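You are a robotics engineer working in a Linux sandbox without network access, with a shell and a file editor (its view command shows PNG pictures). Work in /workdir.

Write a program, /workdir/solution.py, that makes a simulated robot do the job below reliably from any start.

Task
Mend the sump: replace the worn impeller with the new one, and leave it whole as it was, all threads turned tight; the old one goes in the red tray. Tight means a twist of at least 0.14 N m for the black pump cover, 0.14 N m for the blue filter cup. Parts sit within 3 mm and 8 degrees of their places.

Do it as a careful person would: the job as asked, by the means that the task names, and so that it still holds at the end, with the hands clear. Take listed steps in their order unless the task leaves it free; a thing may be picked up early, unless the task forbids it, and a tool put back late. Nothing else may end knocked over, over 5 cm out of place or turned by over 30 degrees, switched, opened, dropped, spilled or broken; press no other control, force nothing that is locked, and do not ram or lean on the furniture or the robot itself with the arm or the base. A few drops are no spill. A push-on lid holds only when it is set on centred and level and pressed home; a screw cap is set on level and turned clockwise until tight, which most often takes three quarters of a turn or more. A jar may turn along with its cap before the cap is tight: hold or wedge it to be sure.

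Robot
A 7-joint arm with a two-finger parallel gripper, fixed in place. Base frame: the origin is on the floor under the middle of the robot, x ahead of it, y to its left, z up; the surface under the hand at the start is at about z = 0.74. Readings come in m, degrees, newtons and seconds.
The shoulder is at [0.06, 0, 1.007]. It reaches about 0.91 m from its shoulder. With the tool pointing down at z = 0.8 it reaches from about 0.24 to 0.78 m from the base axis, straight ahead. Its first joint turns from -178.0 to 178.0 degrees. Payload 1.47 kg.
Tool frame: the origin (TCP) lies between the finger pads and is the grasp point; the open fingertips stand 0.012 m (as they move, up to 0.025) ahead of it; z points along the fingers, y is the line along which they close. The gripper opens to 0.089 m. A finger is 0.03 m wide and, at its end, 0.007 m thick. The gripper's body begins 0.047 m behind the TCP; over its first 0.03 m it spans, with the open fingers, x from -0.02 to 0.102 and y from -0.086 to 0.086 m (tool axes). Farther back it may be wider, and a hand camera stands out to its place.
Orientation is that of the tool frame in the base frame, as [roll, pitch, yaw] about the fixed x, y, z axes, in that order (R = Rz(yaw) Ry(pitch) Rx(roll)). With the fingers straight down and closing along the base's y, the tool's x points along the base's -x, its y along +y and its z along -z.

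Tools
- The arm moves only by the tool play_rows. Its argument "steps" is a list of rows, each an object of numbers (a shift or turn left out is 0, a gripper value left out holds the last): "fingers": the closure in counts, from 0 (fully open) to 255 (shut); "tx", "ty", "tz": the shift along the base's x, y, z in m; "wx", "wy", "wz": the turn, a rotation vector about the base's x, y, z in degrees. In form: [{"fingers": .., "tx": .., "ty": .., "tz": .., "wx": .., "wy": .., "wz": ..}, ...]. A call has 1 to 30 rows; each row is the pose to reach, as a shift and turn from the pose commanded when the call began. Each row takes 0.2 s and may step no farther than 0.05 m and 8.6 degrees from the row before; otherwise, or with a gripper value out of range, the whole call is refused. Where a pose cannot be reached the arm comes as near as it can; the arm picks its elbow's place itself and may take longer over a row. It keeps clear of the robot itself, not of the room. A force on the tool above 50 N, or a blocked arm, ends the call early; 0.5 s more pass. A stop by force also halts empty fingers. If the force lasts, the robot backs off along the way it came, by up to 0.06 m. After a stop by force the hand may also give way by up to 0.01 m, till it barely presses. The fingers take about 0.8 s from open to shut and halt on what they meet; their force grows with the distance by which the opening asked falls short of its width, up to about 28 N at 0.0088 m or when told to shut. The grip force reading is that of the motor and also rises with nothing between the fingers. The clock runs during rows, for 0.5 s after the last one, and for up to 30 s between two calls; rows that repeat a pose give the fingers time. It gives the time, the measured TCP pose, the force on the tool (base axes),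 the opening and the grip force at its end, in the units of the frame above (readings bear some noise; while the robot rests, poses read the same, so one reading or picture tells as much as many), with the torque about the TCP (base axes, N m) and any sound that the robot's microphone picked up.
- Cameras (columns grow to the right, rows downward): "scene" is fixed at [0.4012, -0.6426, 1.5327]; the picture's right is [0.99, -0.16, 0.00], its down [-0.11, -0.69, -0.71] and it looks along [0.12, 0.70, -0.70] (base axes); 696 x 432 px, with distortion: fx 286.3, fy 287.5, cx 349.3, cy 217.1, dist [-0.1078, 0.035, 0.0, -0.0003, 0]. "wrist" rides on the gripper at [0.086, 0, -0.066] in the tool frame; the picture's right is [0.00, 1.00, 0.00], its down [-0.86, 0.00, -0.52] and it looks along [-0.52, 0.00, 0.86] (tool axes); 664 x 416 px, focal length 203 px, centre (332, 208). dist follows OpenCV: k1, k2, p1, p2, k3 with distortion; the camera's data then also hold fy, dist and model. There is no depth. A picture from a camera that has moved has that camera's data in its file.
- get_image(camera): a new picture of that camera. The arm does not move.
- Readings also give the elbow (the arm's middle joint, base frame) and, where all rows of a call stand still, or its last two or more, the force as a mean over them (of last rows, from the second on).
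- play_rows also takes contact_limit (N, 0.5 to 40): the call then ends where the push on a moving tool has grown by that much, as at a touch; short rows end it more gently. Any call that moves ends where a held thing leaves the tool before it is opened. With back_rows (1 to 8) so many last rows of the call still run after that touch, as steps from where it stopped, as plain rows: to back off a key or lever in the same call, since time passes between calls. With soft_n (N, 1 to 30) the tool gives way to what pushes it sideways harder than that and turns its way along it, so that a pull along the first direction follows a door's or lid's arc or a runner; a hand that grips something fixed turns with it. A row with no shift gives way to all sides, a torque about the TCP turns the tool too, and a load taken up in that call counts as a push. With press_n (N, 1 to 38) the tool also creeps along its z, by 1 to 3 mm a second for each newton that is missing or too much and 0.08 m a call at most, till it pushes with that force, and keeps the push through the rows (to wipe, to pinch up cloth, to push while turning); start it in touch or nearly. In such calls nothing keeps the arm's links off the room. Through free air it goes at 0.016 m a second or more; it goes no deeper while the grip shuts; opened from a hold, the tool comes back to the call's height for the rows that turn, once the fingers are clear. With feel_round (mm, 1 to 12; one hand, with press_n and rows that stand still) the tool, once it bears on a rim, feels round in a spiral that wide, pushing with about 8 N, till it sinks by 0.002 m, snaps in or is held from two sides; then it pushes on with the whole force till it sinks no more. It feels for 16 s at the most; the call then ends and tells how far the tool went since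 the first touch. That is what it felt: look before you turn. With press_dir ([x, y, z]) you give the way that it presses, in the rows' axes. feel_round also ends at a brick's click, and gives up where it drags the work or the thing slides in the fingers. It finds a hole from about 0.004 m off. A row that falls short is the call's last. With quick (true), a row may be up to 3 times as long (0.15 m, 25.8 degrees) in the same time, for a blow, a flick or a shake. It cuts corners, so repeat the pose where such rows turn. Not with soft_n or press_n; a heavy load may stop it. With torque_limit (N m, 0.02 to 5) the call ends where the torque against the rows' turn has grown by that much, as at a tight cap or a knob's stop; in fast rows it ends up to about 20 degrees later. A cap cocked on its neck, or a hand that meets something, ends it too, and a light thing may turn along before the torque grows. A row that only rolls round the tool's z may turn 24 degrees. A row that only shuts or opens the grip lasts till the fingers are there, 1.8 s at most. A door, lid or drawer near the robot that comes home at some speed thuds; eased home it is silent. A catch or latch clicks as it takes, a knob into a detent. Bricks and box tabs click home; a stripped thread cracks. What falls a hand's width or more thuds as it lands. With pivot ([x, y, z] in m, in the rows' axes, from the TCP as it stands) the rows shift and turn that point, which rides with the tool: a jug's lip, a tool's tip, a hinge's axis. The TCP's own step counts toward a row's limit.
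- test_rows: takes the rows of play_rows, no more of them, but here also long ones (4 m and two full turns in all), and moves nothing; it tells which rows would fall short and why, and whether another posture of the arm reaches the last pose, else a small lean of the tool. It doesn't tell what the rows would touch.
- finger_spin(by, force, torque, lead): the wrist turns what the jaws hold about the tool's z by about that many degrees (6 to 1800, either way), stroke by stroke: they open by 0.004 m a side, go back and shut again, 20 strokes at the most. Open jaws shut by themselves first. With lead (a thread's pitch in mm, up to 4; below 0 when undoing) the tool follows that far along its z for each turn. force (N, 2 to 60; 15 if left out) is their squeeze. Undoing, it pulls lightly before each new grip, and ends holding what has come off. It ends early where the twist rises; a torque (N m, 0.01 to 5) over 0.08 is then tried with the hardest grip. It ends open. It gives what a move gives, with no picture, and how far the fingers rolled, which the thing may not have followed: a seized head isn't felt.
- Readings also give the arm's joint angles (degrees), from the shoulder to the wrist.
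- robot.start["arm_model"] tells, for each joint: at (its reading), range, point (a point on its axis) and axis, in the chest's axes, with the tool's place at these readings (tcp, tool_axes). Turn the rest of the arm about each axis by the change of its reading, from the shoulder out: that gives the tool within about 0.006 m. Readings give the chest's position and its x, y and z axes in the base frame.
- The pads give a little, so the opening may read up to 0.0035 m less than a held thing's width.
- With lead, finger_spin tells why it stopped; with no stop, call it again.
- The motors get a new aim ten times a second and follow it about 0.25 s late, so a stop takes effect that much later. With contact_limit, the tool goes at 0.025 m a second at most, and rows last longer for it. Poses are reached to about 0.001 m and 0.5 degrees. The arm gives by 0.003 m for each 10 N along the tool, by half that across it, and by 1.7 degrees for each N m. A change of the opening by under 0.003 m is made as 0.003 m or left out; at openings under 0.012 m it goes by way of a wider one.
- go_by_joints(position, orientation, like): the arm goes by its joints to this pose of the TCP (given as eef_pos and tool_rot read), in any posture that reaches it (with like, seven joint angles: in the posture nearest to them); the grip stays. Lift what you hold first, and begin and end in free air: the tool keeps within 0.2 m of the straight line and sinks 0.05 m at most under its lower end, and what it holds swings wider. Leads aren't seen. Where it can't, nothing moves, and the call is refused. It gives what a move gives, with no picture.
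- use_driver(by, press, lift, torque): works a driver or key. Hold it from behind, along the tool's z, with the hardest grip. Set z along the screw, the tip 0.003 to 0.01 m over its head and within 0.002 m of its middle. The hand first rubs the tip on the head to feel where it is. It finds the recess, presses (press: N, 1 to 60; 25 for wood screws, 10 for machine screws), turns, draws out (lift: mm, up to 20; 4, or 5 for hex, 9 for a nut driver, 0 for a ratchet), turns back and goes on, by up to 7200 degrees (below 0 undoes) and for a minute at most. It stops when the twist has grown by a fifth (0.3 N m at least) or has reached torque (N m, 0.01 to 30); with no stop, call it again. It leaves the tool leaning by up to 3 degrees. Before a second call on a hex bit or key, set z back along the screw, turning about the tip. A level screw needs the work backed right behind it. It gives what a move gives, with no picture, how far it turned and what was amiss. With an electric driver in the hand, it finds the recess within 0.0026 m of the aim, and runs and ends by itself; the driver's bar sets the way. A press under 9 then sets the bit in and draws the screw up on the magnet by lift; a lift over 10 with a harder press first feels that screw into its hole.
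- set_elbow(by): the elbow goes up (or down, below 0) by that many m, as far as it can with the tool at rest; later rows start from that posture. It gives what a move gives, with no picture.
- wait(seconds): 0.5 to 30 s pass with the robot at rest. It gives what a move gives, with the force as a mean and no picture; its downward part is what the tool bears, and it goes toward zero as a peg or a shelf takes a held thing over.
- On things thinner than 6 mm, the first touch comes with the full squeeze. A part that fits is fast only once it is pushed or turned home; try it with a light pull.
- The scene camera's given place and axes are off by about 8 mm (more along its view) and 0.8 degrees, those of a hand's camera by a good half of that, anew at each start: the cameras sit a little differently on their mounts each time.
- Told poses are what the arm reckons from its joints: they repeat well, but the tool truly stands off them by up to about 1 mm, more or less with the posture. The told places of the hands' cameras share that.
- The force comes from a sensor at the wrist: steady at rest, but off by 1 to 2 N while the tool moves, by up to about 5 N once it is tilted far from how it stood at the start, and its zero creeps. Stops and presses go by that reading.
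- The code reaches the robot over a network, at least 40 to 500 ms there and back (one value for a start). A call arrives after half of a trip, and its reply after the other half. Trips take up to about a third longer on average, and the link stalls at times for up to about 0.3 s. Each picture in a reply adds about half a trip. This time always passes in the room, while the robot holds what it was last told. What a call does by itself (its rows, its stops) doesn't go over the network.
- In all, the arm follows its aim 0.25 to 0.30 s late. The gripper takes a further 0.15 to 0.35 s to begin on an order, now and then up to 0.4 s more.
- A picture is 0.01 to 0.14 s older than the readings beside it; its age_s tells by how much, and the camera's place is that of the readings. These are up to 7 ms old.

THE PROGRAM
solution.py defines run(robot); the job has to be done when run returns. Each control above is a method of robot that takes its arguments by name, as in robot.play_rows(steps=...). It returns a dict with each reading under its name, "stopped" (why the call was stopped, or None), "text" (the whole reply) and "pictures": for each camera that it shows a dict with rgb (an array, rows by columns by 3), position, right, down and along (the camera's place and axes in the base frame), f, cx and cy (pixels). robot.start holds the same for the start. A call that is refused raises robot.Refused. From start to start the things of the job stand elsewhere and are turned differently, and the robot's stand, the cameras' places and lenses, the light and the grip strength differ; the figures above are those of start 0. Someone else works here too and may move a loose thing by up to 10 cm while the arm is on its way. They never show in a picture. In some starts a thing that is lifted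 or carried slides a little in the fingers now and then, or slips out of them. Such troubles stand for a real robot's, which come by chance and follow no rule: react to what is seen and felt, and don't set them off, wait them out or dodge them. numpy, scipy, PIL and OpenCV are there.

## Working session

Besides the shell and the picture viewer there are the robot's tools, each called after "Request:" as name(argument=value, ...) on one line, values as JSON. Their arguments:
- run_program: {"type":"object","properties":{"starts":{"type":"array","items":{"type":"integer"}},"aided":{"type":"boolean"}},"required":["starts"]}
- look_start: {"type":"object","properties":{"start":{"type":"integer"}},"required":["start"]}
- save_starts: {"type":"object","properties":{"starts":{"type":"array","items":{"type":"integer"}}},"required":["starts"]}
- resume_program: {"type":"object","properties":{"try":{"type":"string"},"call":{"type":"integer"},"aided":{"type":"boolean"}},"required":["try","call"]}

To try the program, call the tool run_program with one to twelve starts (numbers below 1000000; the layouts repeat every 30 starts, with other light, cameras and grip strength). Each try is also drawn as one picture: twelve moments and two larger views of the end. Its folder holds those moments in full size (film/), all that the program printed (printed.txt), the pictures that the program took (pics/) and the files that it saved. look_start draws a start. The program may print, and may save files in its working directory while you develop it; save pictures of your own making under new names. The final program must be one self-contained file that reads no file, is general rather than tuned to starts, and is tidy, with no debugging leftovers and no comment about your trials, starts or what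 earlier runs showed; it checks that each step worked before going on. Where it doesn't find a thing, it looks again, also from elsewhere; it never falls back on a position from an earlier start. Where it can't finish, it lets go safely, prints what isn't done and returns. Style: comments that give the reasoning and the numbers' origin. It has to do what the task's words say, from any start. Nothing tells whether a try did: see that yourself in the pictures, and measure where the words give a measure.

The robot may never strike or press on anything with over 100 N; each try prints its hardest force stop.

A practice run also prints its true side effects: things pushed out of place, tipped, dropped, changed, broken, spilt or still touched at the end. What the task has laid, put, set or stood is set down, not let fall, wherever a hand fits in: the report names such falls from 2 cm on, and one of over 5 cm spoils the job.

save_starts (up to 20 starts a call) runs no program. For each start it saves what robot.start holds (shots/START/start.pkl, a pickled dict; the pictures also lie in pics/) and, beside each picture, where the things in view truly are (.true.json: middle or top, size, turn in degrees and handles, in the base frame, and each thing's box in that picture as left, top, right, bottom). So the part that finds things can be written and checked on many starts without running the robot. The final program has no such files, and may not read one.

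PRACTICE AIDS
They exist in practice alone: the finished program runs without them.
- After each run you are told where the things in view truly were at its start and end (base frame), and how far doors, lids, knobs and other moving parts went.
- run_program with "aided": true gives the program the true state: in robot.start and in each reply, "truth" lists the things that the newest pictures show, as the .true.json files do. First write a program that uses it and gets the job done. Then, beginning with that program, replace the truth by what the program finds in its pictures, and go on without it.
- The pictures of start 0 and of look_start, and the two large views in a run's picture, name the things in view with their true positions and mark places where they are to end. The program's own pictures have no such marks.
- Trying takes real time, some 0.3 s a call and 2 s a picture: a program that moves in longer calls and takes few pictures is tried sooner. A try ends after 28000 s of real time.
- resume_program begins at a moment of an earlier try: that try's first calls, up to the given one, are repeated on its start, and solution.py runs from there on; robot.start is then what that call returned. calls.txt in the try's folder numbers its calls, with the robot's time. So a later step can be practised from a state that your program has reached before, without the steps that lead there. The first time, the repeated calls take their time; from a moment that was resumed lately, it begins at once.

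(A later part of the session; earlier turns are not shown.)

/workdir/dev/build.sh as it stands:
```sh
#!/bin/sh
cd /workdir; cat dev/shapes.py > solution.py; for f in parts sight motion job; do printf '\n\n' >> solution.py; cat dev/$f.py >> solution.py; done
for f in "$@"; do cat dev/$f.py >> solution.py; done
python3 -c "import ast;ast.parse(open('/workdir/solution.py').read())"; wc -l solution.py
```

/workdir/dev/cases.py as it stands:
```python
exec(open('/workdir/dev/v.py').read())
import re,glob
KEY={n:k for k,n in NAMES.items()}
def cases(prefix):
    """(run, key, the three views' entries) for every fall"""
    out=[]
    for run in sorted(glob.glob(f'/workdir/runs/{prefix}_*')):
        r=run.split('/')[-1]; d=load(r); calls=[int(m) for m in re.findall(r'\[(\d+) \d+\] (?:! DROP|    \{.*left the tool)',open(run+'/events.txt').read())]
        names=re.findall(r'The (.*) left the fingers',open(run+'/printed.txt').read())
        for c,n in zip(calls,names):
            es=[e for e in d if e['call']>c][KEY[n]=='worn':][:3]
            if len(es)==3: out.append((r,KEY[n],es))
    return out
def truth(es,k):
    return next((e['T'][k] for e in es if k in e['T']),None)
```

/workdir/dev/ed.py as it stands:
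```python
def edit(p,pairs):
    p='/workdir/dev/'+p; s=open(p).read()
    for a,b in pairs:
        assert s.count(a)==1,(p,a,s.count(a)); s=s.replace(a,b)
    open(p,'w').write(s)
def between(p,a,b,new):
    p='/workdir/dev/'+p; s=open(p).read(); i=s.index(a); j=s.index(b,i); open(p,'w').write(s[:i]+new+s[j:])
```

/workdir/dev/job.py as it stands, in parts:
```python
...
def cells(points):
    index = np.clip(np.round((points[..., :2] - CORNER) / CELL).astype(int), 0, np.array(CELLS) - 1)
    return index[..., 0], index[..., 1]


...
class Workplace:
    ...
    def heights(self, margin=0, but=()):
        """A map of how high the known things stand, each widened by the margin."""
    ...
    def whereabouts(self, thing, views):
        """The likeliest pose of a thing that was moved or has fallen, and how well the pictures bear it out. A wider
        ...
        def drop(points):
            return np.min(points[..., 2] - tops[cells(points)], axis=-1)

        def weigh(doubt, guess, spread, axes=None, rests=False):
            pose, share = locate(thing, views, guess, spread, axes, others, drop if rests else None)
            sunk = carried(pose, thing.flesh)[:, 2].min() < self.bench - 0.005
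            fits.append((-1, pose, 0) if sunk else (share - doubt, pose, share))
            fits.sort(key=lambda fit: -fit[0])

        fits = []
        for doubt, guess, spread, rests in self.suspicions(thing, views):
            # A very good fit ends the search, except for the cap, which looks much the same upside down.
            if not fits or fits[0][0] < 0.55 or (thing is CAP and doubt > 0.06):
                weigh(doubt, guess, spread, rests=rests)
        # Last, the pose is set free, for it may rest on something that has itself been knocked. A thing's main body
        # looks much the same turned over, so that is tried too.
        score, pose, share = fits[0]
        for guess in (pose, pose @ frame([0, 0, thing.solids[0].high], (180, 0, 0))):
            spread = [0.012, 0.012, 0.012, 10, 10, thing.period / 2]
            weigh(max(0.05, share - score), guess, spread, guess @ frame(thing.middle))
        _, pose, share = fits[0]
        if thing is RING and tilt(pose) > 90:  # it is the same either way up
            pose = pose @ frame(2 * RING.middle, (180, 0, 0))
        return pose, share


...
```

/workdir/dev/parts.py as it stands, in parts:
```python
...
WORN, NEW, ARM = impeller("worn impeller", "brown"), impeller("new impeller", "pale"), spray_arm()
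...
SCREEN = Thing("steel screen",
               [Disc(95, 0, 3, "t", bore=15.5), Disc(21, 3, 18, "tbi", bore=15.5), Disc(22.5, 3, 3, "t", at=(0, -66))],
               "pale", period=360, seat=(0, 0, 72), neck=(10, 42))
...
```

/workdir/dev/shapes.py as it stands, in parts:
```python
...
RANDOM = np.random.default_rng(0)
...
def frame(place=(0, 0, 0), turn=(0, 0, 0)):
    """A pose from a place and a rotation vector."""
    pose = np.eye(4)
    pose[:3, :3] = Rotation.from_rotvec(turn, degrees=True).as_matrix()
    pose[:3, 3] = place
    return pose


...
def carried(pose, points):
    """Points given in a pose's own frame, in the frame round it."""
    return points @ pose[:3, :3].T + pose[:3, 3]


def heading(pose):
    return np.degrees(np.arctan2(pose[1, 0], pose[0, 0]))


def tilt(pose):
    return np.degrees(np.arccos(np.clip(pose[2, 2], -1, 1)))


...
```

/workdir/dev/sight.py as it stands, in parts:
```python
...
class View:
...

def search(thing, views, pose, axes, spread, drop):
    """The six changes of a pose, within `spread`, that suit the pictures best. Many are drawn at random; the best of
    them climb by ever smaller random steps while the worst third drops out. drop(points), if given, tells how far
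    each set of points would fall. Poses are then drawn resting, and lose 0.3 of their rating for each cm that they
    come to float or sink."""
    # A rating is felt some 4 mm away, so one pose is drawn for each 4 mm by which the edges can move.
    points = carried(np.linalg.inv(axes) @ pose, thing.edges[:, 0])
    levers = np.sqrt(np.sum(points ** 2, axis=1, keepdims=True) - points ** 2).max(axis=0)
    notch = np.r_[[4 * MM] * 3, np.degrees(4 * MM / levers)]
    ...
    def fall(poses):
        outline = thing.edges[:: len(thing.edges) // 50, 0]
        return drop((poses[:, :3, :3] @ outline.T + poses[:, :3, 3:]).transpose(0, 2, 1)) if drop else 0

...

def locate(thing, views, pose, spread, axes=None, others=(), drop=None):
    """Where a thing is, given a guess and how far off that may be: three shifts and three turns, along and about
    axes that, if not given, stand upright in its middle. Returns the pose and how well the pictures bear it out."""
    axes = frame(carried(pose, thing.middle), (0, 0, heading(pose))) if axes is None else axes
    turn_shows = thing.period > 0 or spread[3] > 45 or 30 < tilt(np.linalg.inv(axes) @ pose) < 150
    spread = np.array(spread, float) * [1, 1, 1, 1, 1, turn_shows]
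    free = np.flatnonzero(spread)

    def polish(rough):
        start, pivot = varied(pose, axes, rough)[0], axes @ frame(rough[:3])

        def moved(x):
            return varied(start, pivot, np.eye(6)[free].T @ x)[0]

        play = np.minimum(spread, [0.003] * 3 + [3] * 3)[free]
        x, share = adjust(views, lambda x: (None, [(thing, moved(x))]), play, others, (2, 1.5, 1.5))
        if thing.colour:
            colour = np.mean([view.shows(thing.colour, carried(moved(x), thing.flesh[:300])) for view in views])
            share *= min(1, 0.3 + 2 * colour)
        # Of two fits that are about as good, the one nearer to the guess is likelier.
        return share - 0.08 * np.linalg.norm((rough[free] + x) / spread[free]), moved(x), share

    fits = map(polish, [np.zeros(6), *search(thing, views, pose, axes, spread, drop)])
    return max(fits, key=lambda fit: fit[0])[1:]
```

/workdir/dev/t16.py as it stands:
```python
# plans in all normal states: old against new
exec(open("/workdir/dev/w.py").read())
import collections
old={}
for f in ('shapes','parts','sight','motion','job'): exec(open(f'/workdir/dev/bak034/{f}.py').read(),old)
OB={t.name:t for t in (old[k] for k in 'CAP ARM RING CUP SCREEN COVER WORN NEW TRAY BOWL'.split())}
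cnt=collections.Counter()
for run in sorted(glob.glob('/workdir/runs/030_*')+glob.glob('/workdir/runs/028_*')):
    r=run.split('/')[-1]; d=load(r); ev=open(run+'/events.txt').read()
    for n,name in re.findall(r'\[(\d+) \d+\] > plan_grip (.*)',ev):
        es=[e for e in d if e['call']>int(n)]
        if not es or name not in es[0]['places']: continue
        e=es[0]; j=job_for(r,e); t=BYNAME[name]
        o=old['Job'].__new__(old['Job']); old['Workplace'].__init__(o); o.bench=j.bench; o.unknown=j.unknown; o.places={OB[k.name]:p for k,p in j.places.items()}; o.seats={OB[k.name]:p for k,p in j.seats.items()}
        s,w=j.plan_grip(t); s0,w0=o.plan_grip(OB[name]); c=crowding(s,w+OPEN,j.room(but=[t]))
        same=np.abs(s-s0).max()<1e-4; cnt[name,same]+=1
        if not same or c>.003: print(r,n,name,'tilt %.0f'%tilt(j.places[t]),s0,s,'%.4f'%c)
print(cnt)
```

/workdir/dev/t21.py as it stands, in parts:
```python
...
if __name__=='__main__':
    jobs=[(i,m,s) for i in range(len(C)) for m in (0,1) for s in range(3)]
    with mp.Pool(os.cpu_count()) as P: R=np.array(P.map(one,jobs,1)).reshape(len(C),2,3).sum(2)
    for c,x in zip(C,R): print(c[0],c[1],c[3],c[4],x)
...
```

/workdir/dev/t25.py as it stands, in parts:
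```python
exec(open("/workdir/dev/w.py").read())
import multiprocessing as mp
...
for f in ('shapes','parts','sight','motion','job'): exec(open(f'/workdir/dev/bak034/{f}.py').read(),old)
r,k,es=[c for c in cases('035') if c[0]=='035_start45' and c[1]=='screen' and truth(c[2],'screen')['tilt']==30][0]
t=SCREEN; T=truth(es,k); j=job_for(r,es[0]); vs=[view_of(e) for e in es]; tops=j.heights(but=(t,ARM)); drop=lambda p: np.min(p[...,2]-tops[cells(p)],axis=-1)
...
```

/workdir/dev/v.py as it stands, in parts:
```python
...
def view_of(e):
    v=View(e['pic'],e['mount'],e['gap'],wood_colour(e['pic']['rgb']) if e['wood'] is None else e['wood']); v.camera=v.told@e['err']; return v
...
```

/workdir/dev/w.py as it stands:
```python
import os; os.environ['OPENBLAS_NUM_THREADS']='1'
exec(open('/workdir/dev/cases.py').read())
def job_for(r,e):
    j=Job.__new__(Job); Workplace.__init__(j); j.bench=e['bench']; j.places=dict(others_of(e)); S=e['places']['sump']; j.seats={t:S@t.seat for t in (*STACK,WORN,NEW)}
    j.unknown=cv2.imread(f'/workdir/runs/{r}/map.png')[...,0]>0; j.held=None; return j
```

```bash
cd /workdir; cat dev/shapes.py dev/parts.py dev/motion.py; diff dev/bak034/sight.py dev/sight.py
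```

```text
"""Mends the sump: takes it apart, lays the worn impeller in the red tray, fits the new one and builds it up again.

Each part holds down or covers the next, so they come off in the order hub cap, spray arm, bearing ring, filter cup,
screen, pump cover. They are stood on bare bench and go back in the reverse order.

Everything is found in the wrist camera's pictures, by laying the edges of simple solid models on the edges seen.
The parts fit with about 0.5 mm of play, far less than the camera's given place is off, so the camera is first
calibrated on the sump itself. Loose things may be moved, slide in the fingers or fall, so each is looked for anew
before a grip and measured in the fingers before it is fitted. A step that fails its check raises Trouble and is
begun again from what the pictures show then.

Lengths are in m (in mm where solids are drawn up), angles in degrees; poses are 4 x 4 matrices in the base frame.
"""

import contextlib
import copy
import functools
import itertools

import cv2
import numpy as np
from scipy.spatial.transform import Rotation

MM = 0.001
RANDOM = np.random.default_rng(0)


# ---------------------------------------------------------------------------------------------------------------------
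# Poses and solids
# ---------------------------------------------------------------------------------------------------------------------

def frame(place=(0, 0, 0), turn=(0, 0, 0)):
    """A pose from a place and a rotation vector."""
    pose = np.eye(4)
    pose[:3, :3] = Rotation.from_rotvec(turn, degrees=True).as_matrix()
    pose[:3, 3] = place
    return pose


def spun(degrees):
    """A turn about z."""
    return frame(turn=(0, 0, degrees))


def carried(pose, points):
    """Points given in a pose's own frame, in the frame round it."""
    return points @ pose[:3, :3].T + pose[:3, 3]


def heading(pose):
    return np.degrees(np.arctan2(pose[1, 0], pose[0, 0]))


def tilt(pose):
    return np.degrees(np.arccos(np.clip(pose[2, 2], -1, 1)))


def nearest(angle, to, period=360):
    """The angle, changed by whole periods to come nearest to another."""
    return angle + period * round((to - angle) / period)


class Solid:
    """A flat outline drawn up from one height to another. Its edges are rows of [point, direction, normal of one
    face, normal of the other]; an edge shows where one of its faces is turned to the eye. Each kind of solid gives
    its `extent` and, by outside(xy), how far points lie outside its outline."""

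    def __init__(self, low, high):
        self.low, self.high = low * MM, high * MM

    def lattice(self, pitch):
        """Points that fill the solid, about `pitch` apart."""
        spans = (*self.extent.T, (self.low, self.high))
        xs, ys, levels = (np.linspace(a, b, int((b - a) / pitch) + 2) for a, b in spans)
        xy = np.stack(np.meshgrid(xs, ys), -1).reshape(-1, 2)
        xy = xy[self.outside(xy) < 0.5 * MM]
        return np.c_[np.tile(xy, (len(levels), 1)), np.repeat(levels, len(xy))]

    def holds(self, points):
        return (self.outside(points[:, :2]) < 0) & (points[:, 2] > self.low) & (points[:, 2] < self.high)

    def rims(self, points, normals, which):
        """The edges round the outline, at the top (t) and the bottom (b)."""
        rows = [np.zeros((0, 4, 3))]
        for letter, z, up in (("t", self.high, 1), ("b", self.low, -1)):
            if letter in which:
                edge = np.zeros((len(points), 4, 3))
                edge[:, 0, :2], edge[:, 0, 2] = points, z
                edge[:, 1, :2] = normals[:, ::-1] * [-1, 1]
                edge[:, 2, :2], edge[:, 3, 2] = normals, up
                rows.append(edge)
        return np.concatenate(rows)

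    def flanks(self, eye):
        """The edges that only this eye sees; flat walls have none."""
        return np.zeros((0, 4, 3))


class Disc(Solid):
    """A cylinder or, with a bore, a tube. `rims` names the edges that show: t(op), b(ottom), i(nner top)."""

    def __init__(self, radius, low, high, rims="tb", bore=0, at=(0, 0)):
        super().__init__(low, high)
        self.radius, self.bore, self.at = radius * MM, bore * MM, np.array(at) * MM
        self.extent = self.at + [[-self.radius], [self.radius]]
        self.edges = np.r_[self.circle(self.radius, 1, rims), self.circle(self.bore, -1, "t" if "i" in rims else "")]

    def circle(self, radius, side, which):
        # The count grows with the root of the radius, so that big rims do not outvote small ones.
        angles = np.linspace(0, 2 * np.pi, int(8 * np.sqrt(radius / MM)) + 8, endpoint=False)
        ways = np.c_[np.cos(angles), np.sin(angles)]
        return self.rims(self.at + radius * ways, side * ways, which)

    def outside(self, xy):
        r = np.linalg.norm(xy - self.at, axis=-1)
        return np.maximum(r - self.radius, self.bore - r) if self.bore else r - self.radius

    def flanks(self, eye):
        """The two lines where the round wall turns away from the eye."""
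        way = eye[:2] - self.at
        heights = np.arange(self.low + 2 * MM, self.high - MM, 2 * MM)
        if np.linalg.norm(way) <= self.radius or not len(heights):
            return super().flanks(eye)
        angles = np.arctan2(way[1], way[0]) + np.array([-1, 1]) * np.arccos(self.radius / np.linalg.norm(way))
        edge = np.zeros((2, len(heights), 4, 3))
        edge[..., 0, :2] = (self.at + self.radius * np.c_[np.cos(angles), np.sin(angles)])[:, None]
        edge[..., 0, 2], edge[..., 1, 2] = heights, 1
        return edge.reshape(-1, 4, 3)


class Slab(Solid):
    """A prism whose corners go anticlockwise round a convex outline."""

    def __init__(self, corners, low, high, rims="tb", turn=0):
        super().__init__(low, high)
        self.corners = np.array(corners, float) @ spun(turn)[:2, :2].T * MM
        self.extent = np.array([self.corners.min(axis=0), self.corners.max(axis=0)])
        sides = np.roll(self.corners, -1, axis=0) - self.corners
        lengths = np.linalg.norm(sides, axis=1)
        self.normals = sides[:, ::-1] * [1, -1] / lengths[:, None]
        counts = np.round(lengths / max(3 * MM, lengths.max() / 24)).astype(int)
        side = np.repeat(np.arange(len(sides)), counts)
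        shares = np.concatenate([(np.arange(n) + 0.5) / max(n, 1) for n in counts])
        self.edges = self.rims(self.corners[side] + shares[:, None] * sides[side], self.normals[side], rims)

    def outside(self, xy):
        return (xy @ self.normals.T - np.sum(self.normals * self.corners, axis=1)).max(axis=-1)


def box(x0, x1, y0, y1, low, high, **more):
    return Slab([(x0, y0), (x1, y0), (x1, y1), (x0, y1)], low, high, **more)


def hidden(solids, points, eye):
    """Which points have one of the solids between them and the eye (all in the solids' frame). A ray's first 1.5 mm
    do not count, so that no edge is hidden by its own solid."""
    rays = eye - points
    rise = np.where(np.abs(rays[:, 2]) < 1e-6, 1e-6, rays[:, 2])
    first = 1.5 * MM / np.linalg.norm(rays, axis=1)
    result = np.zeros(len(points), bool)
    for solid in solids:
        ends = (np.array([[solid.low], [solid.high]]) - points[:, 2]) / rise
        near, far = np.maximum(ends.min(axis=0), first), np.minimum(ends.max(axis=0), 1)
        crossing = np.flatnonzero(near < far)
        along = np.linspace(near[crossing], far[crossing], 16)
        inside = solid.outside(points[crossing, :2] + along[..., None] * rays[crossing, :2]) < -0.2 * MM
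        result[crossing] |= inside.any(axis=0)
    return result
# ---------------------------------------------------------------------------------------------------------------------
# The parts. Their sizes (mm) are measured on them: widths between the jaws, heights by touch, the rest in pictures.
# ---------------------------------------------------------------------------------------------------------------------

class Thing:
    """A part's model, with its origin under the middle of its foot.

    period: the turn after which it looks the same (0 if it is round).
    seat: where its foot is in the whole sump; that frame stands on the bench, with the filter cup toward -y.
    neck, waist: the height at which it is taken and its width there, from above and from the side."""

    def __init__(self, name, solids, colour, period=0, seat=None, neck=(0, 0), waist=None):
        self.name, self.solids, self.colour, self.period = name, solids, colour, period
        self.neck, self.waist = np.array(neck) * MM, np.array(waist or neck) * MM
        self.seat = None if seat is None else frame(np.array(seat) * MM)
        self.height = max(solid.high for solid in solids)
        self.middle = np.array([0, 0, self.height / 2])
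        self.edges = np.concatenate([solid.edges for solid in solids])
        self.radius = np.linalg.norm(self.edges[:, 0, :2], axis=1).max()
        # Shuffled, so that the first few points are a fair sample of all.
        self.flesh = RANDOM.permutation(np.concatenate([solid.lattice(3 * MM) for solid in solids]))


def impeller(name, colour):
    """A plate with a slot underneath for the shaft's blade, a hub and six vanes."""
    plate = [Disc(27, 0, 2.5), box(-3.5, 3.5, -2.5, 2.5, 0, 1, rims="b")]
    hub = [Disc(9, 0, 24, ""), Disc(8, 24, 25, "t")]
    vanes = [box(8, 26.5, 2.2, 3.8, 2.5, 10, rims="t", turn=turn) for turn in range(0, 360, 60)]
    return Thing(name, plate + hub + vanes, colour, period=60, seat=(0, 0, 38), neck=(19, 18), waist=(1, 54))


def spray_arm():
    """A hub with two tapering blades, each with four nozzles."""
    outline = [(20, -17.5), (148, -11), (162, -4), (162, 4), (148, 11), (20, 17.5)]
    blades = [Slab(outline, 2, 14, turn=turn) for turn in (0, 180)]
    nozzles = [Disc(3, 16, 16, "t", at=(side * x, side * y))
               for side in (1, -1) for x, y in ((48, 5), (78, -5), (108, 5), (143, -3))]
    return Thing("grey spray arm", [Disc(23.5, 0, 16, "tbi", bore=9.5), *blades, *nozzles],
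                 "pale", period=180, seat=(0, 0, 116), neck=(6, 47))


WORN, NEW, ARM = impeller("worn impeller", "brown"), impeller("new impeller", "pale"), spray_arm()
CAP = Thing("red hub cap", [Disc(13, 0, 15.5, "b"), Disc(5.3, 0, 1, "b"), Disc(11.3, 15.5, 17, "t")],
            "red", seat=(0, 0, 133), neck=(7, 26))
RING = Thing("yellow bearing ring", [Disc(18, 0, 12, "tbi", bore=9.4)], "yellow", seat=(0, 0, 104), neck=(6.5, 36))
# The cup is turned by the bar on its lid.
CUP = Thing("blue filter cup",
            [Disc(20.5, 0, 39, "b"), Disc(27, 39, 41.5), box(-21, 21, -5.5, 5.5, 41.5, 57.5, rims="t")],
            "blue", period=180, seat=(0, -66, 36), neck=(50, 12), waist=(39, 54))
# The screen is taken by its collar. Its hole for the cup lets it fit one way only.
SCREEN = Thing("steel screen",
               [Disc(95, 0, 3, "t", bore=15.5), Disc(21, 3, 18, "tbi", bore=15.5), Disc(22.5, 3, 3, "t", at=(0, -66))],
               "pale", period=360, seat=(0, 0, 72), neck=(10, 42))
# The cover is a hollow base, a tower by which it is turned, and the spindle for ring, arm and cap.
COVER = Thing("black pump cover",
              [Disc(41, 0, 31.5), Disc(36.5, 0, 1, "b"), Disc(14.8, 31.5, 67.5, "t"), Disc(8, 68, 96),
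               Disc(5, 96, 107, "t")],
              "black", seat=(0, 0, 36), neck=(47, 30), waist=(52, 30))
# The bowl, with the pump's neck inside it, the two rails on which it stands and a box round its hose stubs.
BOWL = Thing("sump",
             [Disc(100, 30, 80, "t", bore=97), Disc(100, 0, 36, ""), Disc(35, 36, 47, "ti", bore=32.5),
              *[box(x, x + 22, -105, 105, 0, 30, rims="") for x in (-85, 63)], box(-70, 70, 90, 122, 30, 62, rims="")],
             "pale", period=360)
TRAY = Thing("red tray",
             [box(-60, 60, -50, 50, 0, 4, rims="b"),
              *[box(-x, x, y - 3, y, 4, 25, rims="t", turn=turn)
                for x, y, turn in ((60, 50, 0), (50, 60, 90), (60, 50, 180), (50, 60, 270))]],
             "red", period=180)

STACK = (CAP, ARM, RING, CUP, SCREEN, COVER)  # in the order in which they come off
THREADED = (CUP, COVER)
PITCH = 0.004  # both threads take one turn and rise by this much in it

TIPS = 0.0245  # how far the fingertips stand ahead of the TCP at openings under 0.04 m (0.012 m when wide open)
PAD = 0.020  # where a thing is held: just behind the tips, which then stay clear of what lies under it
PALM = box(-20, 35, -86, 86, -50, -47)  # the front of the gripper's body, which fills the bottom of each picture


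def fingers(gap):
    """The two fingers in the tool's frame: 30 mm wide, reaching back 47 mm to the body and thickening toward it."""
    half, tip = gap / MM / 2, np.interp(gap, [0.04, 0.06, 0.089], [TIPS / MM, 21, 12])
    return [box(-15, 15, *sorted((side * half, side * (half + thick))), -47, end, rims="")
            for side in (1, -1) for thick, end in ((8, tip), (15, tip - 16), (32, tip - 45))]


@functools.lru_cache(64)
def hand_points(gap):
    """Points on the hand in the tool's frame: those of the fingers, and those of the rest. The rest is the body with
    the camera (from the gripper's data), the wrist, and the camera's line of sight to the pads, which has to stay
    free too if a grip is to be checked."""
    body = [box(-20, 102, -45, 45, -100, -47), box(-20, 20, -86, 86, -77, -47),
            Disc(50, -200, -90), Disc(125, -300, -200)]
    sight = np.linspace([0.045, 0, -0.025], [0.086, 0, -0.066], 6)
    return (np.concatenate([solid.lattice(9 * MM) for solid in fingers(gap)]),
            np.concatenate([sight, *[solid.lattice(22 * MM) for solid in body]]))
# ---------------------------------------------------------------------------------------------------------------------
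# The arm. A stance is [x, y, z, yaw, lean about x, lean about y]: the tool points down with its x along the yaw, and
# is then leant. The yaw is not wrapped, so that it also tells how far the last joint is wound.
# ---------------------------------------------------------------------------------------------------------------------

SHOULDER = np.array([0.06, 0.0, 1.007])  # from the robot's data, as is the widest opening
WIDEST = 0.0889
TOUCH = 3.5  # N; just above the 1 to 2 N by which the force reads wrong while the tool moves
UP = np.array([0, 0, 1.0, 0, 0, 0])
YAW = np.array([0, 0, 0, 1.0, 0, 0])


class Trouble(Exception):
    """A step went wrong; it may be tried again."""


class Slipped(Trouble):
    """What the fingers held has left them."""


def bearing(place):
    """The direction of a place from the shoulder."""
    return np.degrees(np.arctan2(place[1] - SHOULDER[1], place[0] - SHOULDER[0]))


def lean_of(stance):
    return np.linalg.norm(stance[4:])


def wound(stance):
    """The last joint stands at about the bearing less the yaw, so this tells how far it is from its middle."""
    return stance[3] - bearing(stance)


def pose_of(stance):
    return frame(stance[:3], (*stance[4:], 0)) @ spun(stance[3]) @ frame(turn=(180, 0, 0))


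def stance_of(pose, near=None):
    """The stance for a pose of the tool, with its yaw nearest to `near` or else with the wrist wound least."""
    way = np.arctan2(-pose[0, 2], pose[1, 2])
    lean = np.array([np.cos(way), np.sin(way), 0]) * (180 - tilt(pose))
    yaw = heading(frame(turn=-lean) @ pose)
    return np.r_[pose[:3, 3], nearest(yaw, bearing(pose[:3, 3]) if near is None else near), lean[:2]]


def backed_off(stance, rise):
    """The stance, drawn back along the tool until it is so much higher."""
    along = pose_of(stance)[:3, 2]
    return stance + np.r_[along * rise / along[2], 0, 0, 0]


def reachable(stance):
    """From the arm's model: the wrist's middle lies 0.247 m behind the TCP and 0.076 m to the side; the upper arm is
    0.298 m long and the forearm 0.351 m, with its axis 13 degrees below the line from elbow to wrist. The last joint
    turns by 175 degrees, of which 20 are kept in hand, and more where a lean makes its angle less certain. A tool
    that comes into line with the forearm flips the wrist over, so it has to stay 10 degrees short of that."""
    along = pose_of(stance)[:3, 2]
    flange = stance[:3] - 0.247 * along - SHOULDER
    stretch = np.hypot(flange @ along, np.linalg.norm(np.cross(flange, along)) - 0.076)
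    if not 0.14 < stretch < 0.643 or abs(wound(stance)) > 155 - 0.6 * lean_of(stance):
        return False
    reach = np.linalg.norm(flange[:2])
    at_wrist = np.arccos((0.351 ** 2 + stretch ** 2 - 0.298 ** 2) / (2 * 0.351 * stretch))
    forearm = np.arctan2(flange[2], reach - 0.076) - at_wrist
    return np.degrees(np.arctan2(along[:2] @ flange[:2] / reach, -along[2]) - forearm) + 13 < 80


def within_reach(stance):
    """The stance, drawn toward the middle of the arm's range until it is reached with 2 cm of height to spare."""
    stance = np.array(stance, float)
    for _ in range(60):
        if reachable(stance + UP * 0.02):
            break
        stance[:2] += 0.03 * ([0.45, 0] - stance[:2])
    return stance


def closure(gap):
    return int(round(255 * (1 - np.clip(gap / WIDEST, 0, 1))))


def line(start, goal, step, turn):
    """The stances from start to goal, at most `step` m and `turn` degrees apart."""
    way = goal - start
    count = max(np.linalg.norm(way[:3]) / step, (abs(way[3]) + lean_of(way)) / turn, 1)
    return np.linspace(start, goal, int(np.ceil(count - 1e-6)) + 1)


class Arm:
    """Rows count from the pose last commanded, so this class keeps track of that pose, and of the last reply."""

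    def __init__(self, robot):
        self.robot, self.sounds = robot, []
        self.now = self.stance = None
        self.adopt(robot.start)

    def adopt(self, reply):
        """Takes the measured pose as the commanded one, as the robot does when a call ends anywhere else."""
        self.now = reply
        pose = frame(reply["eef_pos"])
        pose[:3, :3] = Rotation.from_euler("xyz", reply["tool_rot"], degrees=True).as_matrix()
        self.stance = stance_of(pose, bearing(pose[:3, 3]) - reply["joint angles"][6])

    @property
    def gap(self):
        return self.now["finger_gap"]

    @property
    def twisted(self):
        """Whether the elbow, which the arm places itself, has drifted far out of the upright plane."""
        return abs(self.now["joint angles"][2]) > 30 or abs(self.now["joint angles"][4]) > 100

    def play(self, rows, **options):
        """Plays rows. Returns why they ended early, or None."""
        self.now = self.robot.play_rows(steps=rows, **options)
        self.sounds += [text for text in self.now["text"].splitlines() if "heard" in text]
        why = self.now["stopped"] or ("out of reach" if "out of reach" in self.now["text"] else None)
        if why or "press_n" in options:
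            before = self.stance
            self.adopt(self.now)
            if why and "row's line" in why:
                # After a touch the commanded pose stays on the rows' line, as far along as the tool got.
                way = np.array([rows[-1].get(axis, 0.0) for axis in ("tx", "ty", "tz")] + [0, 0, 0])
                self.stance = before + way * (way @ (self.stance - before)) / (way @ way + 1e-12)
        if why and "left the tool" in why:
            raise Slipped(why)
        return why

    def row(self, stance, gap):
        turn = Rotation.from_matrix(pose_of(stance)[:3, :3] @ pose_of(self.stance)[:3, :3].T).as_rotvec(degrees=True)
        row = dict(zip(("tx", "ty", "tz", "wx", "wy", "wz"), np.r_[stance[:3] - self.stance[:3], turn].tolist()))
        return row if gap is None else {**row, "fingers": closure(gap)}

    def follow(self, stances, gap=None, **options):
        """One row for each stance and one more to come to rest, in calls of 20, which turn by less than 180 degrees."""
        for first in range(0, len(stances), 20):
            batch = [*stances[first:first + 20], *([stances[-1]] if first + 20 >= len(stances) else [])]
            why = self.play([self.row(stance, gap) for stance in batch], **options)
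            if why:
                return why
            self.stance = np.array(batch[-1])
        return None

    def move(self, goal, step=0.03, turn=8, **options):
        """Straight to the goal, well within a row's limits of 0.05 m and 8.6 degrees."""
        return self.follow(line(self.stance, goal, step, turn)[1:], **options)

    def feel_to(self, goal, step=0.004):
        """Straight to the goal, or until the hand meets something. Tells whether it did."""
        return self.move(goal, step=step, contact_limit=TOUCH) is not None

    def lower(self, z, step=0.002):
        """Feels its way down to z. A stop acts 0.25 s late: at 2 mm a row that is 2.5 mm, or some 5 N more."""
        return self.feel_to(self.stance + UP * (z - self.stance[2]), step)

    def rise(self, z):
        if z > self.stance[2] + MM:
            self.move(self.stance + UP * (z - self.stance[2]), step=0.02)

    def go_upright(self, stance):
        """Goes by the joints to a stance in free air, with the elbow in the upright plane through the tool."""
        angles = Rotation.from_matrix(pose_of(stance)[:3, :3]).as_euler("xyz", degrees=True).tolist()
        posture = [bearing(stance), 0, 0, 90, 0, 90, -wound(stance)]
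        try:
            self.adopt(self.robot.go_by_joints(position=stance[:3].tolist(), orientation=angles, like=posture))
        except self.robot.Refused:
            self.adopt(self.robot.set_elbow(by=0.3))

    def fingers(self, gap):
        self.play([{"fingers": closure(gap)}])
58a59,66
>     def uncovered(self, things=()):
>         """For each pixel, 0 if it lies within the outline of the hand or of one of these things, else 1."""
>         mask = np.ones(self.rgb.shape[:2], np.float32)
>         for points in (*[carried(self.tool, solid.lattice(0.1)) for solid in (*self.fingers, PALM)],
>                        *[carried(pose, thing.flesh) for thing, pose in things]):
>             cv2.fillConvexPoly(mask, cv2.convexHull(self.project(points).astype(np.int32)), 0)
>         return mask
> 
60c68
<         """For each pixel, how like that colour it is (0 to 1). The fingers are blanked, lest they pass for a part."""
---
>         """For each pixel, how like that colour it is (0 to 1). The hand is blanked, lest it pass for a part."""
65,69c73
<             like = (1 / (1 + off ** 2)).astype(np.float32)
<             for solid in self.fingers:
<                 corners = np.array([[*corner, z] for corner in solid.corners for z in (solid.low, solid.high)])
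<                 cv2.fillConvexPoly(like, cv2.convexHull(self.project(carried(self.tool, corners)).astype(np.int32)), 0)
<             self.maps[colour] = like
---
>             self.maps[colour] = (self.uncovered() / (1 + off ** 2)).astype(np.float32)
213c217,218
<     each set of points would fall, so that only poses which rest on something are drawn."""
---
>     each set of points would fall. Poses are then drawn resting, and lose 0.3 of their rating for each cm that they
>     come to float or sink."""
221,222c226,231
<     def batches(x):
<         return np.array_split(x, len(x) // 4000 + 1)
---
>     def in_batches(measure, x):
>         return np.concatenate([measure(varied(pose, axes, some)) for some in np.array_split(x, len(x) // 4000 + 1)])
> 
>     def fall(poses):
>         outline = thing.edges[:: len(thing.edges) // 50, 0]
>         return drop((poses[:, :3, :3] @ outline.T + poses[:, :3, 3:]).transpose(0, 2, 1)) if drop else 0
225,226c234,235
<         poses = (varied(pose, axes, batch) for batch in batches(x))
<         return np.concatenate([np.mean([view.rate(thing, some, blur, detail) for view in views], 0) for some in poses])
---
>         return in_batches(lambda poses: np.mean([view.rate(thing, poses, blur, detail) for view in views], axis=0)
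>                           - 30 * np.maximum(np.abs(fall(poses)) - 0.004, 0), x)
230,232c239
<         outline = np.c_[thing.edges[:, 0], np.ones(len(thing.edges))][:: len(thing.edges) // 50]
<         for batch in batches(x):
<             batch[:, 2] -= drop((varied(pose, axes, batch)[:, :3] @ outline.T).transpose(0, 2, 1))
---
>         x[:, 2] -= in_batches(fall, x)
241,242c248,253
<         x = young[np.arange(len(x)), rates.argmax(axis=1)][np.argsort(-rates.max(axis=1))[: max(6, len(x) * 2 // 3)]]
<         stride *= 0.7
---
>         x = young[np.arange(len(x)), rates.argmax(axis=1)][np.argsort(-rates.max(axis=1))]
>         if drop:
>             # Of those within about 1 cm and 30 degrees only the best stays, lest one false fit crowd out all else.
>             kinds = np.round(np.c_[x[:, :3] / 0.01, 2 * varied(pose, axes, x)[:, :3, 2]])
>             x = x[np.sort(np.unique(kinds, axis=0, return_index=True)[1])]
>         x, stride = x[: max(6, len(young) * 2 // 3)], 0.7 * stride
```

```bash
cd /workdir; cat > dev/t26.py <<'EOF'
exec(open("/workdir/dev/w.py").read())
import multiprocessing as mp
cv2.setNumThreads(1)
src=open('/workdir/dev/sight.py').read(); s0=src[src.index('def search'):src.index('def locate')]
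V={'new':s0,
   'nopen':s0.replace('- 30 *','- 0 *'),
   'nodiv':s0.replace("        if drop:\n            # Of","        if 0:\n            # Of"),
   'early':s0.replace('- 30 *','- (30 if blur > 2 else 0) *'),
   'earlydiv':s0.replace("        if drop:\n            # Of","        if drop and stride > 0.4:\n            # Of"),
}
r,k,es=[c for c in cases('035') if c[0]=='035_start45' and c[1]=='screen' and truth(c[2],'screen')['tilt']==30][0]
t=SCREEN; T=truth(es,k); j=job_for(r,es[0]); vs=[view_of(e) for e in es]; tops=j.heights(but=(t,ARM)); drop=lambda p: np.min(p[...,2]-tops[cells(p)],axis=-1)
last=j.places[t]; st=frame([*carried(last,t.middle)[:2],j.bench],(0,0,heading(last)))
def one(a):
    global RANDOM
    m,s=a; RANDOM=np.random.default_rng(s); exec(V[m],globals())
    p,q=locate(t,vs,st,[.13,.13,.2,45,45,30],None,j.places.items(),drop)
    return m,round(q,2),round(np.linalg.norm(carried(p,t.middle)-T['centre'])*1e3), round(float(drop(carried(p,t.edges[:: len(t.edges) // 50, 0])))*1e3), round(float(drop(carried(p,t.edges[:, 0])))*1e3)
with mp.Pool(2) as P:
    for x in P.map(one,[(m,s) for m in V for s in range(4)],1): print(x)
EOF
time python3 dev/t26.py
```

```text
('new', 0.38, 3, -30, -38)
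('new', 0.36, 4, -27, -34)
('new', 0.39, 3, -31, -38)
('new', 0.73, 2, -32, -53)
('nopen', 0.86, 2, -44, -53)
('nopen', 0.86, 2, -44, -53)
('nopen', 0.86, 2, -44, -53)
('nopen', 0.86, 2, -44, -53)
('nodiv', 0.37, 4, -30, -30)
('nodiv', 0.38, 4, -29, -36)
('nodiv', 0.33, 4, -26, -33)
('nodiv', 0.36, 4, -28, -35)
('early', 0.43, 3, -34, -42)
('early', 0.33, 3, -27, -27)
('early', 0.4, 3, -32, -40)
('early', 0.75, 2, -32, -53)
('earlydiv', 0.38, 3, -30, -38)
('earlydiv', 0.36, 4, -27, -34)
('earlydiv', 0.39, 3, -31, -38)
('earlydiv', 0.73, 2, -32, -53)
real	1m44.614s
user	3m0.806s
sys	0m1.490s
```

```bash
cd /workdir; cat > dev/t26.py <<'EOF'
exec(open("/workdir/dev/w.py").read())
import multiprocessing as mp
cv2.setNumThreads(1)
src=open('/workdir/dev/sight.py').read(); s0=src[src.index('def search'):src.index('def locate')]
V={'sat':s0.replace('30 * np.maximum(np.abs(fall(poses)) - 0.004, 0)','30 * np.clip(np.abs(fall(poses)) - 0.004, 0, 0.01)'),
   'sat2':s0.replace('30 * np.maximum(np.abs(fall(poses)) - 0.004, 0)','30 * np.clip(np.abs(fall(poses)) - 0.004, 0, 0.02)'),
}
r,k,es=[c for c in cases('035') if c[0]=='035_start45' and c[1]=='screen' and truth(c[2],'screen')['tilt']==30][0]
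t=SCREEN; T=truth(es,k); j=job_for(r,es[0]); vs=[view_of(e) for e in es]; tops=j.heights(but=(t,ARM)); drop=lambda p: np.min(p[...,2]-tops[cells(p)],axis=-1)
last=j.places[t]; st=frame([*carried(last,t.middle)[:2],j.bench],(0,0,heading(last)))
def one(a):
    global RANDOM
    m,s=a; RANDOM=np.random.default_rng(s); exec(V[m],globals())
    p,q=locate(t,vs,st,[.13,.13,.2,45,45,30],None,j.places.items(),drop)
    return m,round(q,2),round(np.linalg.norm(carried(p,t.middle)-T['centre'])*1e3), round(float(drop(carried(p,t.edges[:: len(t.edges) // 50, 0])))*1e3), round(float(drop(carried(p,t.edges[:, 0])))*1e3)
with mp.Pool(2) as P:
    for x in P.map(one,[(m,s) for m in V for s in range(4)],1): print(x)
EOF
time python3 dev/t26.py; cat dev/t24.py
```

```text
('sat', 0.86, 2, -44, -53)
('sat', 0.86, 2, -44, -53)
('sat', 0.86, 2, -44, -53)
('sat', 0.86, 2, -44, -53)
('sat2', 0.38, 3, -30, -38)
('sat2', 0.36, 4, -27, -34)
('sat2', 0.39, 3, -31, -38)
('sat2', 0.86, 2, -44, -53)
# whereabouts on all recorded falls, new code; old code on the misses
exec(open("/workdir/dev/w.py").read())
import multiprocessing as mp, time
cv2.setNumThreads(1)
old={}
for f in ('shapes','parts','sight','motion','job'): exec(open(f'/workdir/dev/bak034/{f}.py').read(),old)
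OB={t.name:t for t in (old[k] for k in 'CAP ARM RING CUP SCREEN COVER WORN NEW TRAY BOWL'.split())}
C=[(r,k,es) for pre in sys.argv[1:] for r,k,es in cases(pre) if truth(es,k) and PART[k].name in es[0]['places']]
def good(t,p,T): 
    dt=abs(tilt(p)-T['tilt']); dt=min(dt,abs(180-tilt(p)-T['tilt'])) if t.name==RING.name else dt
    return np.linalg.norm(carried(p,t.middle)-T['centre'])<.008 and dt<12
def one(i):
    r,k,es=C[i]; t=PART[k]; T=truth(es,k); j=job_for(r,es[0]); vs=[view_of(e) for e in es]; t0=time.time()
    p,q=j.whereabouts(t,vs); dt=time.time()-t0
    if good(t,p,T): return 1,dt,''
    o=old['Job'].__new__(old['Job']); old['Workplace'].__init__(o); o.bench=j.bench; o.unknown=j.unknown; o.places={OB[a.name]:b for a,b in j.places.items()}; o.seats={OB[a.name]:b for a,b in j.seats.items()}
    p0,q0=o.whereabouts(OB[t.name],vs)
    return 0,dt,f"{r} {k} T {T['centre']} t{T['tilt']} from last {np.linalg.norm(carried(j.places[t],t.middle)[:2]-T['centre'][:2]):.2f} | new q{q:.2f} err {np.linalg.norm(carried(p,t.middle)-T['centre'])*1e3:.0f} t{tilt(p):.0f} | old {good(t,p0,T)} q{q0:.2f}"
if __name__=='__main__':
    with mp.Pool(2) as P: R=P.map(one,range(len(C)),1)
    print(len(R),sum(x[0] for x in R),'mean s',np.mean([x[1] for x in R]))
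    for x in R:
        if x[2]: print(x[2])
real	0m49.970s
user	1m14.588s
sys	0m1.405s
```

```bash
cd /workdir; python3 - <<'EOF'
exec(open('dev/ed.py').read())
edit('sight.py',[('30 * np.maximum(np.abs(fall(poses)) - 0.004, 0)','30 * np.clip(np.abs(fall(poses)) - 0.004, 0, 0.01)'),
('''Poses are then drawn resting, and lose 0.3 of their rating for each cm that they
    come to float or sink."""''','''Poses are then drawn resting, and lose up to 0.3 of their rating where they come
    to float or sink; no more, for a thing may also hang on the spindle or lie under something."""''')])
edit('job.py',[('''        for guess in (pose, pose @ frame([0, 0, thing.solids[0].high], (180, 0, 0))):
            spread = [0.012, 0.012, 0.012, 10, 10, thing.period / 2]
            weigh(max(0.05, share - score), guess, spread, guess @ frame(thing.middle))''',
'''        for more, guess in ((0, pose), (0.04, pose @ frame([0, 0, thing.solids[0].high], (180, 0, 0)))):
            spread = [0.012, 0.012, 0.012, 10, 10, thing.period / 2]
            weigh(max(0.05, share - score) + more, guess, spread, guess @ frame(thing.middle))''')])
EOF
sh dev/build.sh; sed -i 's/for m in (0,1) for s in range(3)/for m in (0,) for s in range(3)/; s/reshape(len(C),2,3)/reshape(len(C),1,3)/' dev/t21.py; head -5 dev/cases.py; time python3 dev/t21.py
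```

```text
1626 solution.py
exec(open('/workdir/dev/v.py').read())
import re,glob
KEY={n:k for k,n in NAMES.items()}
def cases(prefix):
    """(run, key, the three views' entries) for every fall"""
029_start13 cover [ 0.693 -0.259  0.807] 120 [3]
029_start16 cup [ 0.589 -0.37   0.831] 54 [3]
029_start16 cup [ 0.605 -0.31   0.84 ] 80 [3]
033_start52 cap [ 0.582 -0.275  0.828] 90 [3]
033_start52 cap [ 0.577 -0.269  0.828] 90 [3]
033_start53 ring [ 0.629 -0.303  0.821] 180 [3]
033_start53 cover [ 0.654 -0.338  0.814] 97 [3]
033_start54 cup [ 0.594 -0.258  0.832] 54 [3]
033_start56 cap [ 0.593 -0.172  0.828] 90 [3]
033_start57 cover [ 0.662 -0.29   0.807] 116 [3]
033_start58 cap [ 0.623 -0.24   0.828] 90 [1]
035_start46 cover [ 0.641 -0.339  0.814] 97 [1]
035_start52 cap [ 0.63  -0.256  0.823] 180 [3]
035_start52 cover [ 0.642 -0.288  0.814] 97 [3]
035_start55 ring [ 0.68  -0.198  0.821] 180 [3]
035_start57 cover [ 0.69  -0.292  0.807] 121 [3]
035_start59 worn [ 0.677 -0.206  0.79 ] 138 [3]
[47]
real	3m11.673s
user	5m35.697s
sys	0m2.410s
```

```bash
cd /workdir; time python3 dev/t16.py 2>&1 | tail -20; (python3 dev/t24.py 033 035 > /tmp/t24.out 2>&1 &) ; sleep 5
```

```text
Counter({('blue filter cup', np.True_): 77, ('black pump cover', np.True_): 71, ('steel screen', np.True_): 51, ('yellow bearing ring', np.True_): 50, ('red hub cap', np.True_): 49, ('grey spray arm', np.True_): 49, ('new impeller', np.True_): 30, ('worn impeller', np.True_): 23})
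real	0m53.453s
user	0m52.094s
sys	0m0.925s
```

```bash
while pgrep -f dev/t24.py >/dev/null; do sleep 10; done; cat /tmp/t24.out
```

```text
Still running in the background as job /tmp/bash_jobs.1000/be8211871554 (pid 10530).
```

```bash
cat /tmp/t24.out; cd /workdir; cat dev/harness.py; cat dev/drops.py
```

```text
161 143 mean s 16.59785459056404
033_start50 cover T [0.263, -0.054, 0.767] t116 from last 0.31 | new q0.18 err 405 t55 | old False q0.15
033_start51 cup T [0.382, -0.145, 0.767] t143 from last 0.18 | new q0.16 err 230 t0 | old False q0.15
033_start53 arm T [0.619, -0.36, 0.839] t90 from last 0.01 | new q0.48 err 9 t103 | old False q0.49
033_start54 screen T [0.574, -0.01, 0.756] t4 from last 0.26 | new q0.40 err 274 t0 | old False q0.40
033_start55 cover T [0.356, -0.59, 0.767] t116 from last 0.33 | new q0.19 err 415 t105 | old False q0.25
033_start57 new T [0.634, -0.261, 0.803] t7 from last 0.02 | new q0.60 err 22 t175 | old False q0.59
033_start58 cap T [0.623, -0.24, 0.828] t90 from last 0.01 | new q0.31 err 3 t53 | old False q0.20
033_start59 worn T [0.679, -0.208, 0.795] t15 from last 0.01 | new q0.18 err 45 t0 | old False q0.16
035_start42 cup T [0.235, 0.016, 0.765] t80 from last 0.33 | new q0.19 err 390 t0 | old False q0.18
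035_start44 cup T [0.424, -0.429, 0.765] t80 from last 0.25 | new q0.19 err 270 t0 | old False q0.19
035_start44 arm T [0.401, -0.313, 0.748] t0 from last 0.21 | new q0.31 err 280 t44 | old False q0.25
035_start45 arm T [0.406, -0.078, 0.748] t0 from last 0.25 | new q0.38 err 287 t46 | old False q0.38
035_start46 cover T [0.641, -0.339, 0.814] t97 from last 0.04 | new q0.23 err 9 t101 | old False q0.27
035_start52 cover T [0.569, 0.189, 0.767] t116 from last 0.40 | new q0.17 err 497 t89 | old False q0.22
035_start56 cup T [0.408, -0.432, 0.765] t80 from last 0.30 | new q0.47 err 15 t132 | old False q0.14
035_start56 ring T [0.651, 0.221, 0.746] t180 from last 0.34 | new q0.20 err 437 t5 | old False q0.20
035_start57 new T [0.634, -0.258, 0.803] t7 from last 0.02 | new q0.61 err 22 t174 | old False q0.60
035_start59 cap T [0.751, -0.049, 0.748] t180 from last 0.23 | new q0.64 err 3 t16 | old True q0.74


# ---------------- dev harness ----------------
import pickle, time, traceback
_NAMES={t.name:t for t in (CAP,ARM,RING,CUP,SCREEN,COVER,WORN,NEW,TRAY)}
_log=open('events.txt','w'); _jl=open('joints.txt','w'); np.set_printoptions(suppress=True,linewidth=200); _st=dict(n=0,t=0,truth={},data=[],job=None,drop=None)
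def _say(*x): print(f"[{_st['n']} {_st['t']:.0f}]",*x,file=_log); _log.flush()
class _Spy:
    def __init__(s,r): s.r=r; s.start=r.start; s.Refused=r.Refused
    def __getattr__(s,name):
        def call(**kw):
            rep=getattr(s.r,name)(**kw); _st['n']+=1; _st['t']=rep.get('t',_st['t'])
            for t in rep.get('truth',[]): _st['truth'][t['name']]=t
            if 'joint angles' in rep: print(_st['n'],name,rep['joint angles'],rep['eef_pos'],rep['tool_rot'],rep['contact_force'],rep['moment'],rep['finger_gap'],file=_jl,flush=True)
            if name=='get_image':
                j=_st['job']; pic=dict(rep['pictures']['wrist']); pic['rgb']=cv2.imencode('.png',pic['rgb'])[1]
                _st['data'].append(dict(call=_st['n'],pic=pic,truth=rep.get('truth',[]),gap=j.arm.gap,mount=j.mount,err=j.mount_error,wood=j.wood,bench=j.bench,places={t.name:p for t,p in j.places.items()},held=j.held and j.held.name))
            elif rep['stopped'] or 'heard' in rep['text'] or 'out of reach' in rep['text']:
                _say('   ',{k:v for k,v in kw.items() if k!='steps'},str(rep['stopped']).replace('stopped in ','').replace('the force on the tool changed by as much as was asked','touch')[:60],[l for l in rep['text'].splitlines() if 'heard' in l or 'out of reach' in l],rep['eef_pos'],rep['contact_force'])
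            return rep
        return call
_locate=locate
def locate(thing,views,pose,spread,axes=None,others=(),drop=None):
    t0=time.time(); p,q=_locate(thing,views,pose,spread,axes,others,drop); T=_st['truth'].get(thing.name); c=carried(p,thing.middle)
    _say('  loc',thing.name.split()[-1],len(views),'sp',spread[0],'q %.2f'%q,c.round(4).tolist(),'yaw %.1f tilt %.1f'%(heading(p),tilt(p)),'d',((c-carried(pose,thing.middle))*1e3).round(1).tolist(),'err %s y %s t %s'%(((c-T['centre'])*1e3).round(1).tolist(),T['yaw'],T['tilt']) if T else '','%.1fs'%(time.time()-t0))
    return p,q
def _wrap(name):
    f=getattr(Job,name)
    def g(self,*a,**k):
        _say('>',name,*[x.name for x in a if isinstance(x,Thing)])
        try: r=f(self,*a,**k)
        except Trouble as e: _say('!',name,e); raise
        if name in('sinks_to','comes_free','touch_cap','wind','plan_grip'): _say('<',name,np.round(np.hstack(r) if name=='plan_grip' else np.array(r,float),4),'left %.4f'%(self.held_pose()[2,3]-a[0]) if name=='sinks_to' else '')
        return r
    setattr(Job,name,g)
for _n in 'survey take_off discard put_on press_cap tighten sinks_to comes_free touch_cap wind plan_grip check_seat'.split(): _wrap(_n)
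_init=Job.__init__
def _i(self,r): _init(self,r); _st['job']=self
Job.__init__=_i
_run=run
def run(robot):
    try: _run(_Spy(robot))
    finally:
        pickle.dump(_st['data'],open('data.pkl','wb')); j=_st['job']; cv2.imwrite('map.png',np.dstack([j.unknown*255,np.clip((j.heights(0)-j.bench)*3000,0,255),j.unknown*0]).astype(np.uint8))


# ---------------- forced drops (dev) ----------------
_D=dict(rng=None,done=set(),first=0)
_follow=Arm.follow
def _f(self,stances,gap=None,**o):
    j=_st['job']
    if _D['rng'] is None:
        _D['rng']=np.random.default_rng(int(j.robot.start['pictures']['wrist']['rgb'].sum())); _D['first']=_D['rng'].choice([0,0,2,3,5,5,6]); _say('first drop from',_D['first'])
    r=_D['rng']; caller=__import__('sys')._getframe(1).f_code.co_name
    if j.held and caller=='travel' and len(stances)>4 and tilt(j.in_hand)>170:
        back=bool(WORN in j.places and np.linalg.norm(j.places[WORN][:2,3]-j.places[TRAY][:2,3])<.06 and j.held is not WORN); key=(j.held.name,back)
        if key not in _D['done'] and (back or [*STACK,WORN,NEW].index(j.held)>=_D['first']):
            _D['done'].add(key); tops=j.heights(0); ok=[]
            for i,s in enumerate(stances):
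                p=carried(pose_of(s)@j.in_hand,j.held.flesh); fall=np.min(p[:,2]-tops[cells(p)]); far=np.linalg.norm(p.mean(0)[:2]-j.places[BOWL][:2,3])
                ok.append((i,2 if far<.06 else 2 if far<.16 else 1,fall))
            if ok and r.random()<.7:
                w=np.array([k[1] for k in ok]); i,_,fall=ok[r.choice(len(ok),p=w/w.sum())]
                if i: _follow(self,stances[:i])
                _follow(self,[stances[i],stances[min(i+1,len(stances)-1)]],gap=j.width+.012)
                _say('! DROP',j.held.name,'fall %.3f'%fall,(j.held_pose()[:3,3]-j.places[BOWL][:3,3]).round(3)); raise Slipped('forced')
    return _follow(self,stances,gap,**o)
Arm.follow=_f
```

```bash
cd /workdir; cat > dev/t27.py <<'EOF'
exec(open("/workdir/dev/w.py").read())
import multiprocessing as mp
cv2.setNumThreads(1)
C=[c for c in cases('035') if (c[0]=='035_start57' and c[1]=='new') or (c[0]=='035_start59' and c[1]=='cap' and truth(c[2],'cap') and truth(c[2],'cap')['tilt']==180)]
_l=locate
def one(a):
    global RANDOM, locate
    i,seed=a; RANDOM=np.random.default_rng(seed); r,k,es=C[i]; t=PART[k]; T=truth(es,k); j=job_for(r,es[0]); vs=[view_of(e) for e in es]; out=[f"{r} {k} {T['centre']} t{T['tilt']}"]
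    def locate(thing,views,pose,spread,*a):
        p,q=_l(thing,views,pose,spread,*a); out.append(f"   sp {spread[0]:.3f} {spread[3]} q {q:.2f} err {np.linalg.norm(carried(p,t.middle)-T['centre'])*1e3:.0f} t{tilt(p):.0f}"); return p,q
    p,q=j.whereabouts(t,vs); out.append(f"  => q {q:.2f} t{tilt(p):.0f}"); return '\n'.join(out)
with mp.Pool(2) as P:
    for x in P.map(one,[(i,s) for i in range(len(C)) for s in range(2)],1): print(x)
EOF
time python3 dev/t27.py
```

```text
035_start57 new [0.634, -0.258, 0.803] t7
   sp 0.130 0 q 0.00 err 53 t0
   sp 0.003 0 q 0.07 err 20 t0
   sp 0.130 45 q 0.57 err 1 t7
   sp 0.050 25 q 0.57 err 1 t7
   sp 0.070 180 q 0.61 err 22 t174
   sp 0.130 180 q 0.57 err 1 t7
   sp 0.012 10 q 0.61 err 22 t174
   sp 0.012 10 q 0.57 err 1 t7
  => q 0.61 t174
035_start57 new [0.634, -0.258, 0.803] t7
   sp 0.130 0 q 0.00 err 53 t0
   sp 0.003 0 q 0.07 err 20 t0
   sp 0.130 45 q 0.56 err 1 t7
   sp 0.050 25 q 0.57 err 1 t7
   sp 0.070 180 q 0.57 err 1 t7
   sp 0.130 180 q 0.57 err 1 t7
   sp 0.012 10 q 0.57 err 1 t7
   sp 0.012 10 q 0.60 err 22 t174
  => q 0.57 t7
035_start59 cap [0.751, -0.049, 0.748] t180
   sp 0.130 0 q 0.00 err 234 t0
   sp 0.003 0 q 0.02 err 268 t0
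   sp 0.130 45 q 0.13 err 337 t63
   sp 0.050 25 q 0.15 err 259 t19
   sp 0.013 180 q 0.63 err 2 t14
   sp 0.070 180 q 0.02 err 268 t1
   sp 0.130 180 q 0.14 err 257 t69
   sp 0.012 10 q 0.64 err 2 t14
   sp 0.012 10 q 0.72 err 2 t173
  => q 0.72 t173
035_start59 cap [0.751, -0.049, 0.748] t180
   sp 0.130 0 q 0.00 err 234 t0
   sp 0.003 0 q 0.02 err 268 t0
   sp 0.130 45 q 0.00 err 234 t0
   sp 0.050 25 q 0.15 err 259 t16
   sp 0.013 180 q 0.64 err 3 t12
   sp 0.070 180 q 0.13 err 295 t124
   sp 0.130 180 q 0.14 err 259 t68
   sp 0.012 10 q 0.64 err 3 t12
   sp 0.012 10 q 0.74 err 1 t174
  => q 0.74 t174
real	1m5.266s
user	1m47.038s
sys	0m1.275s
```

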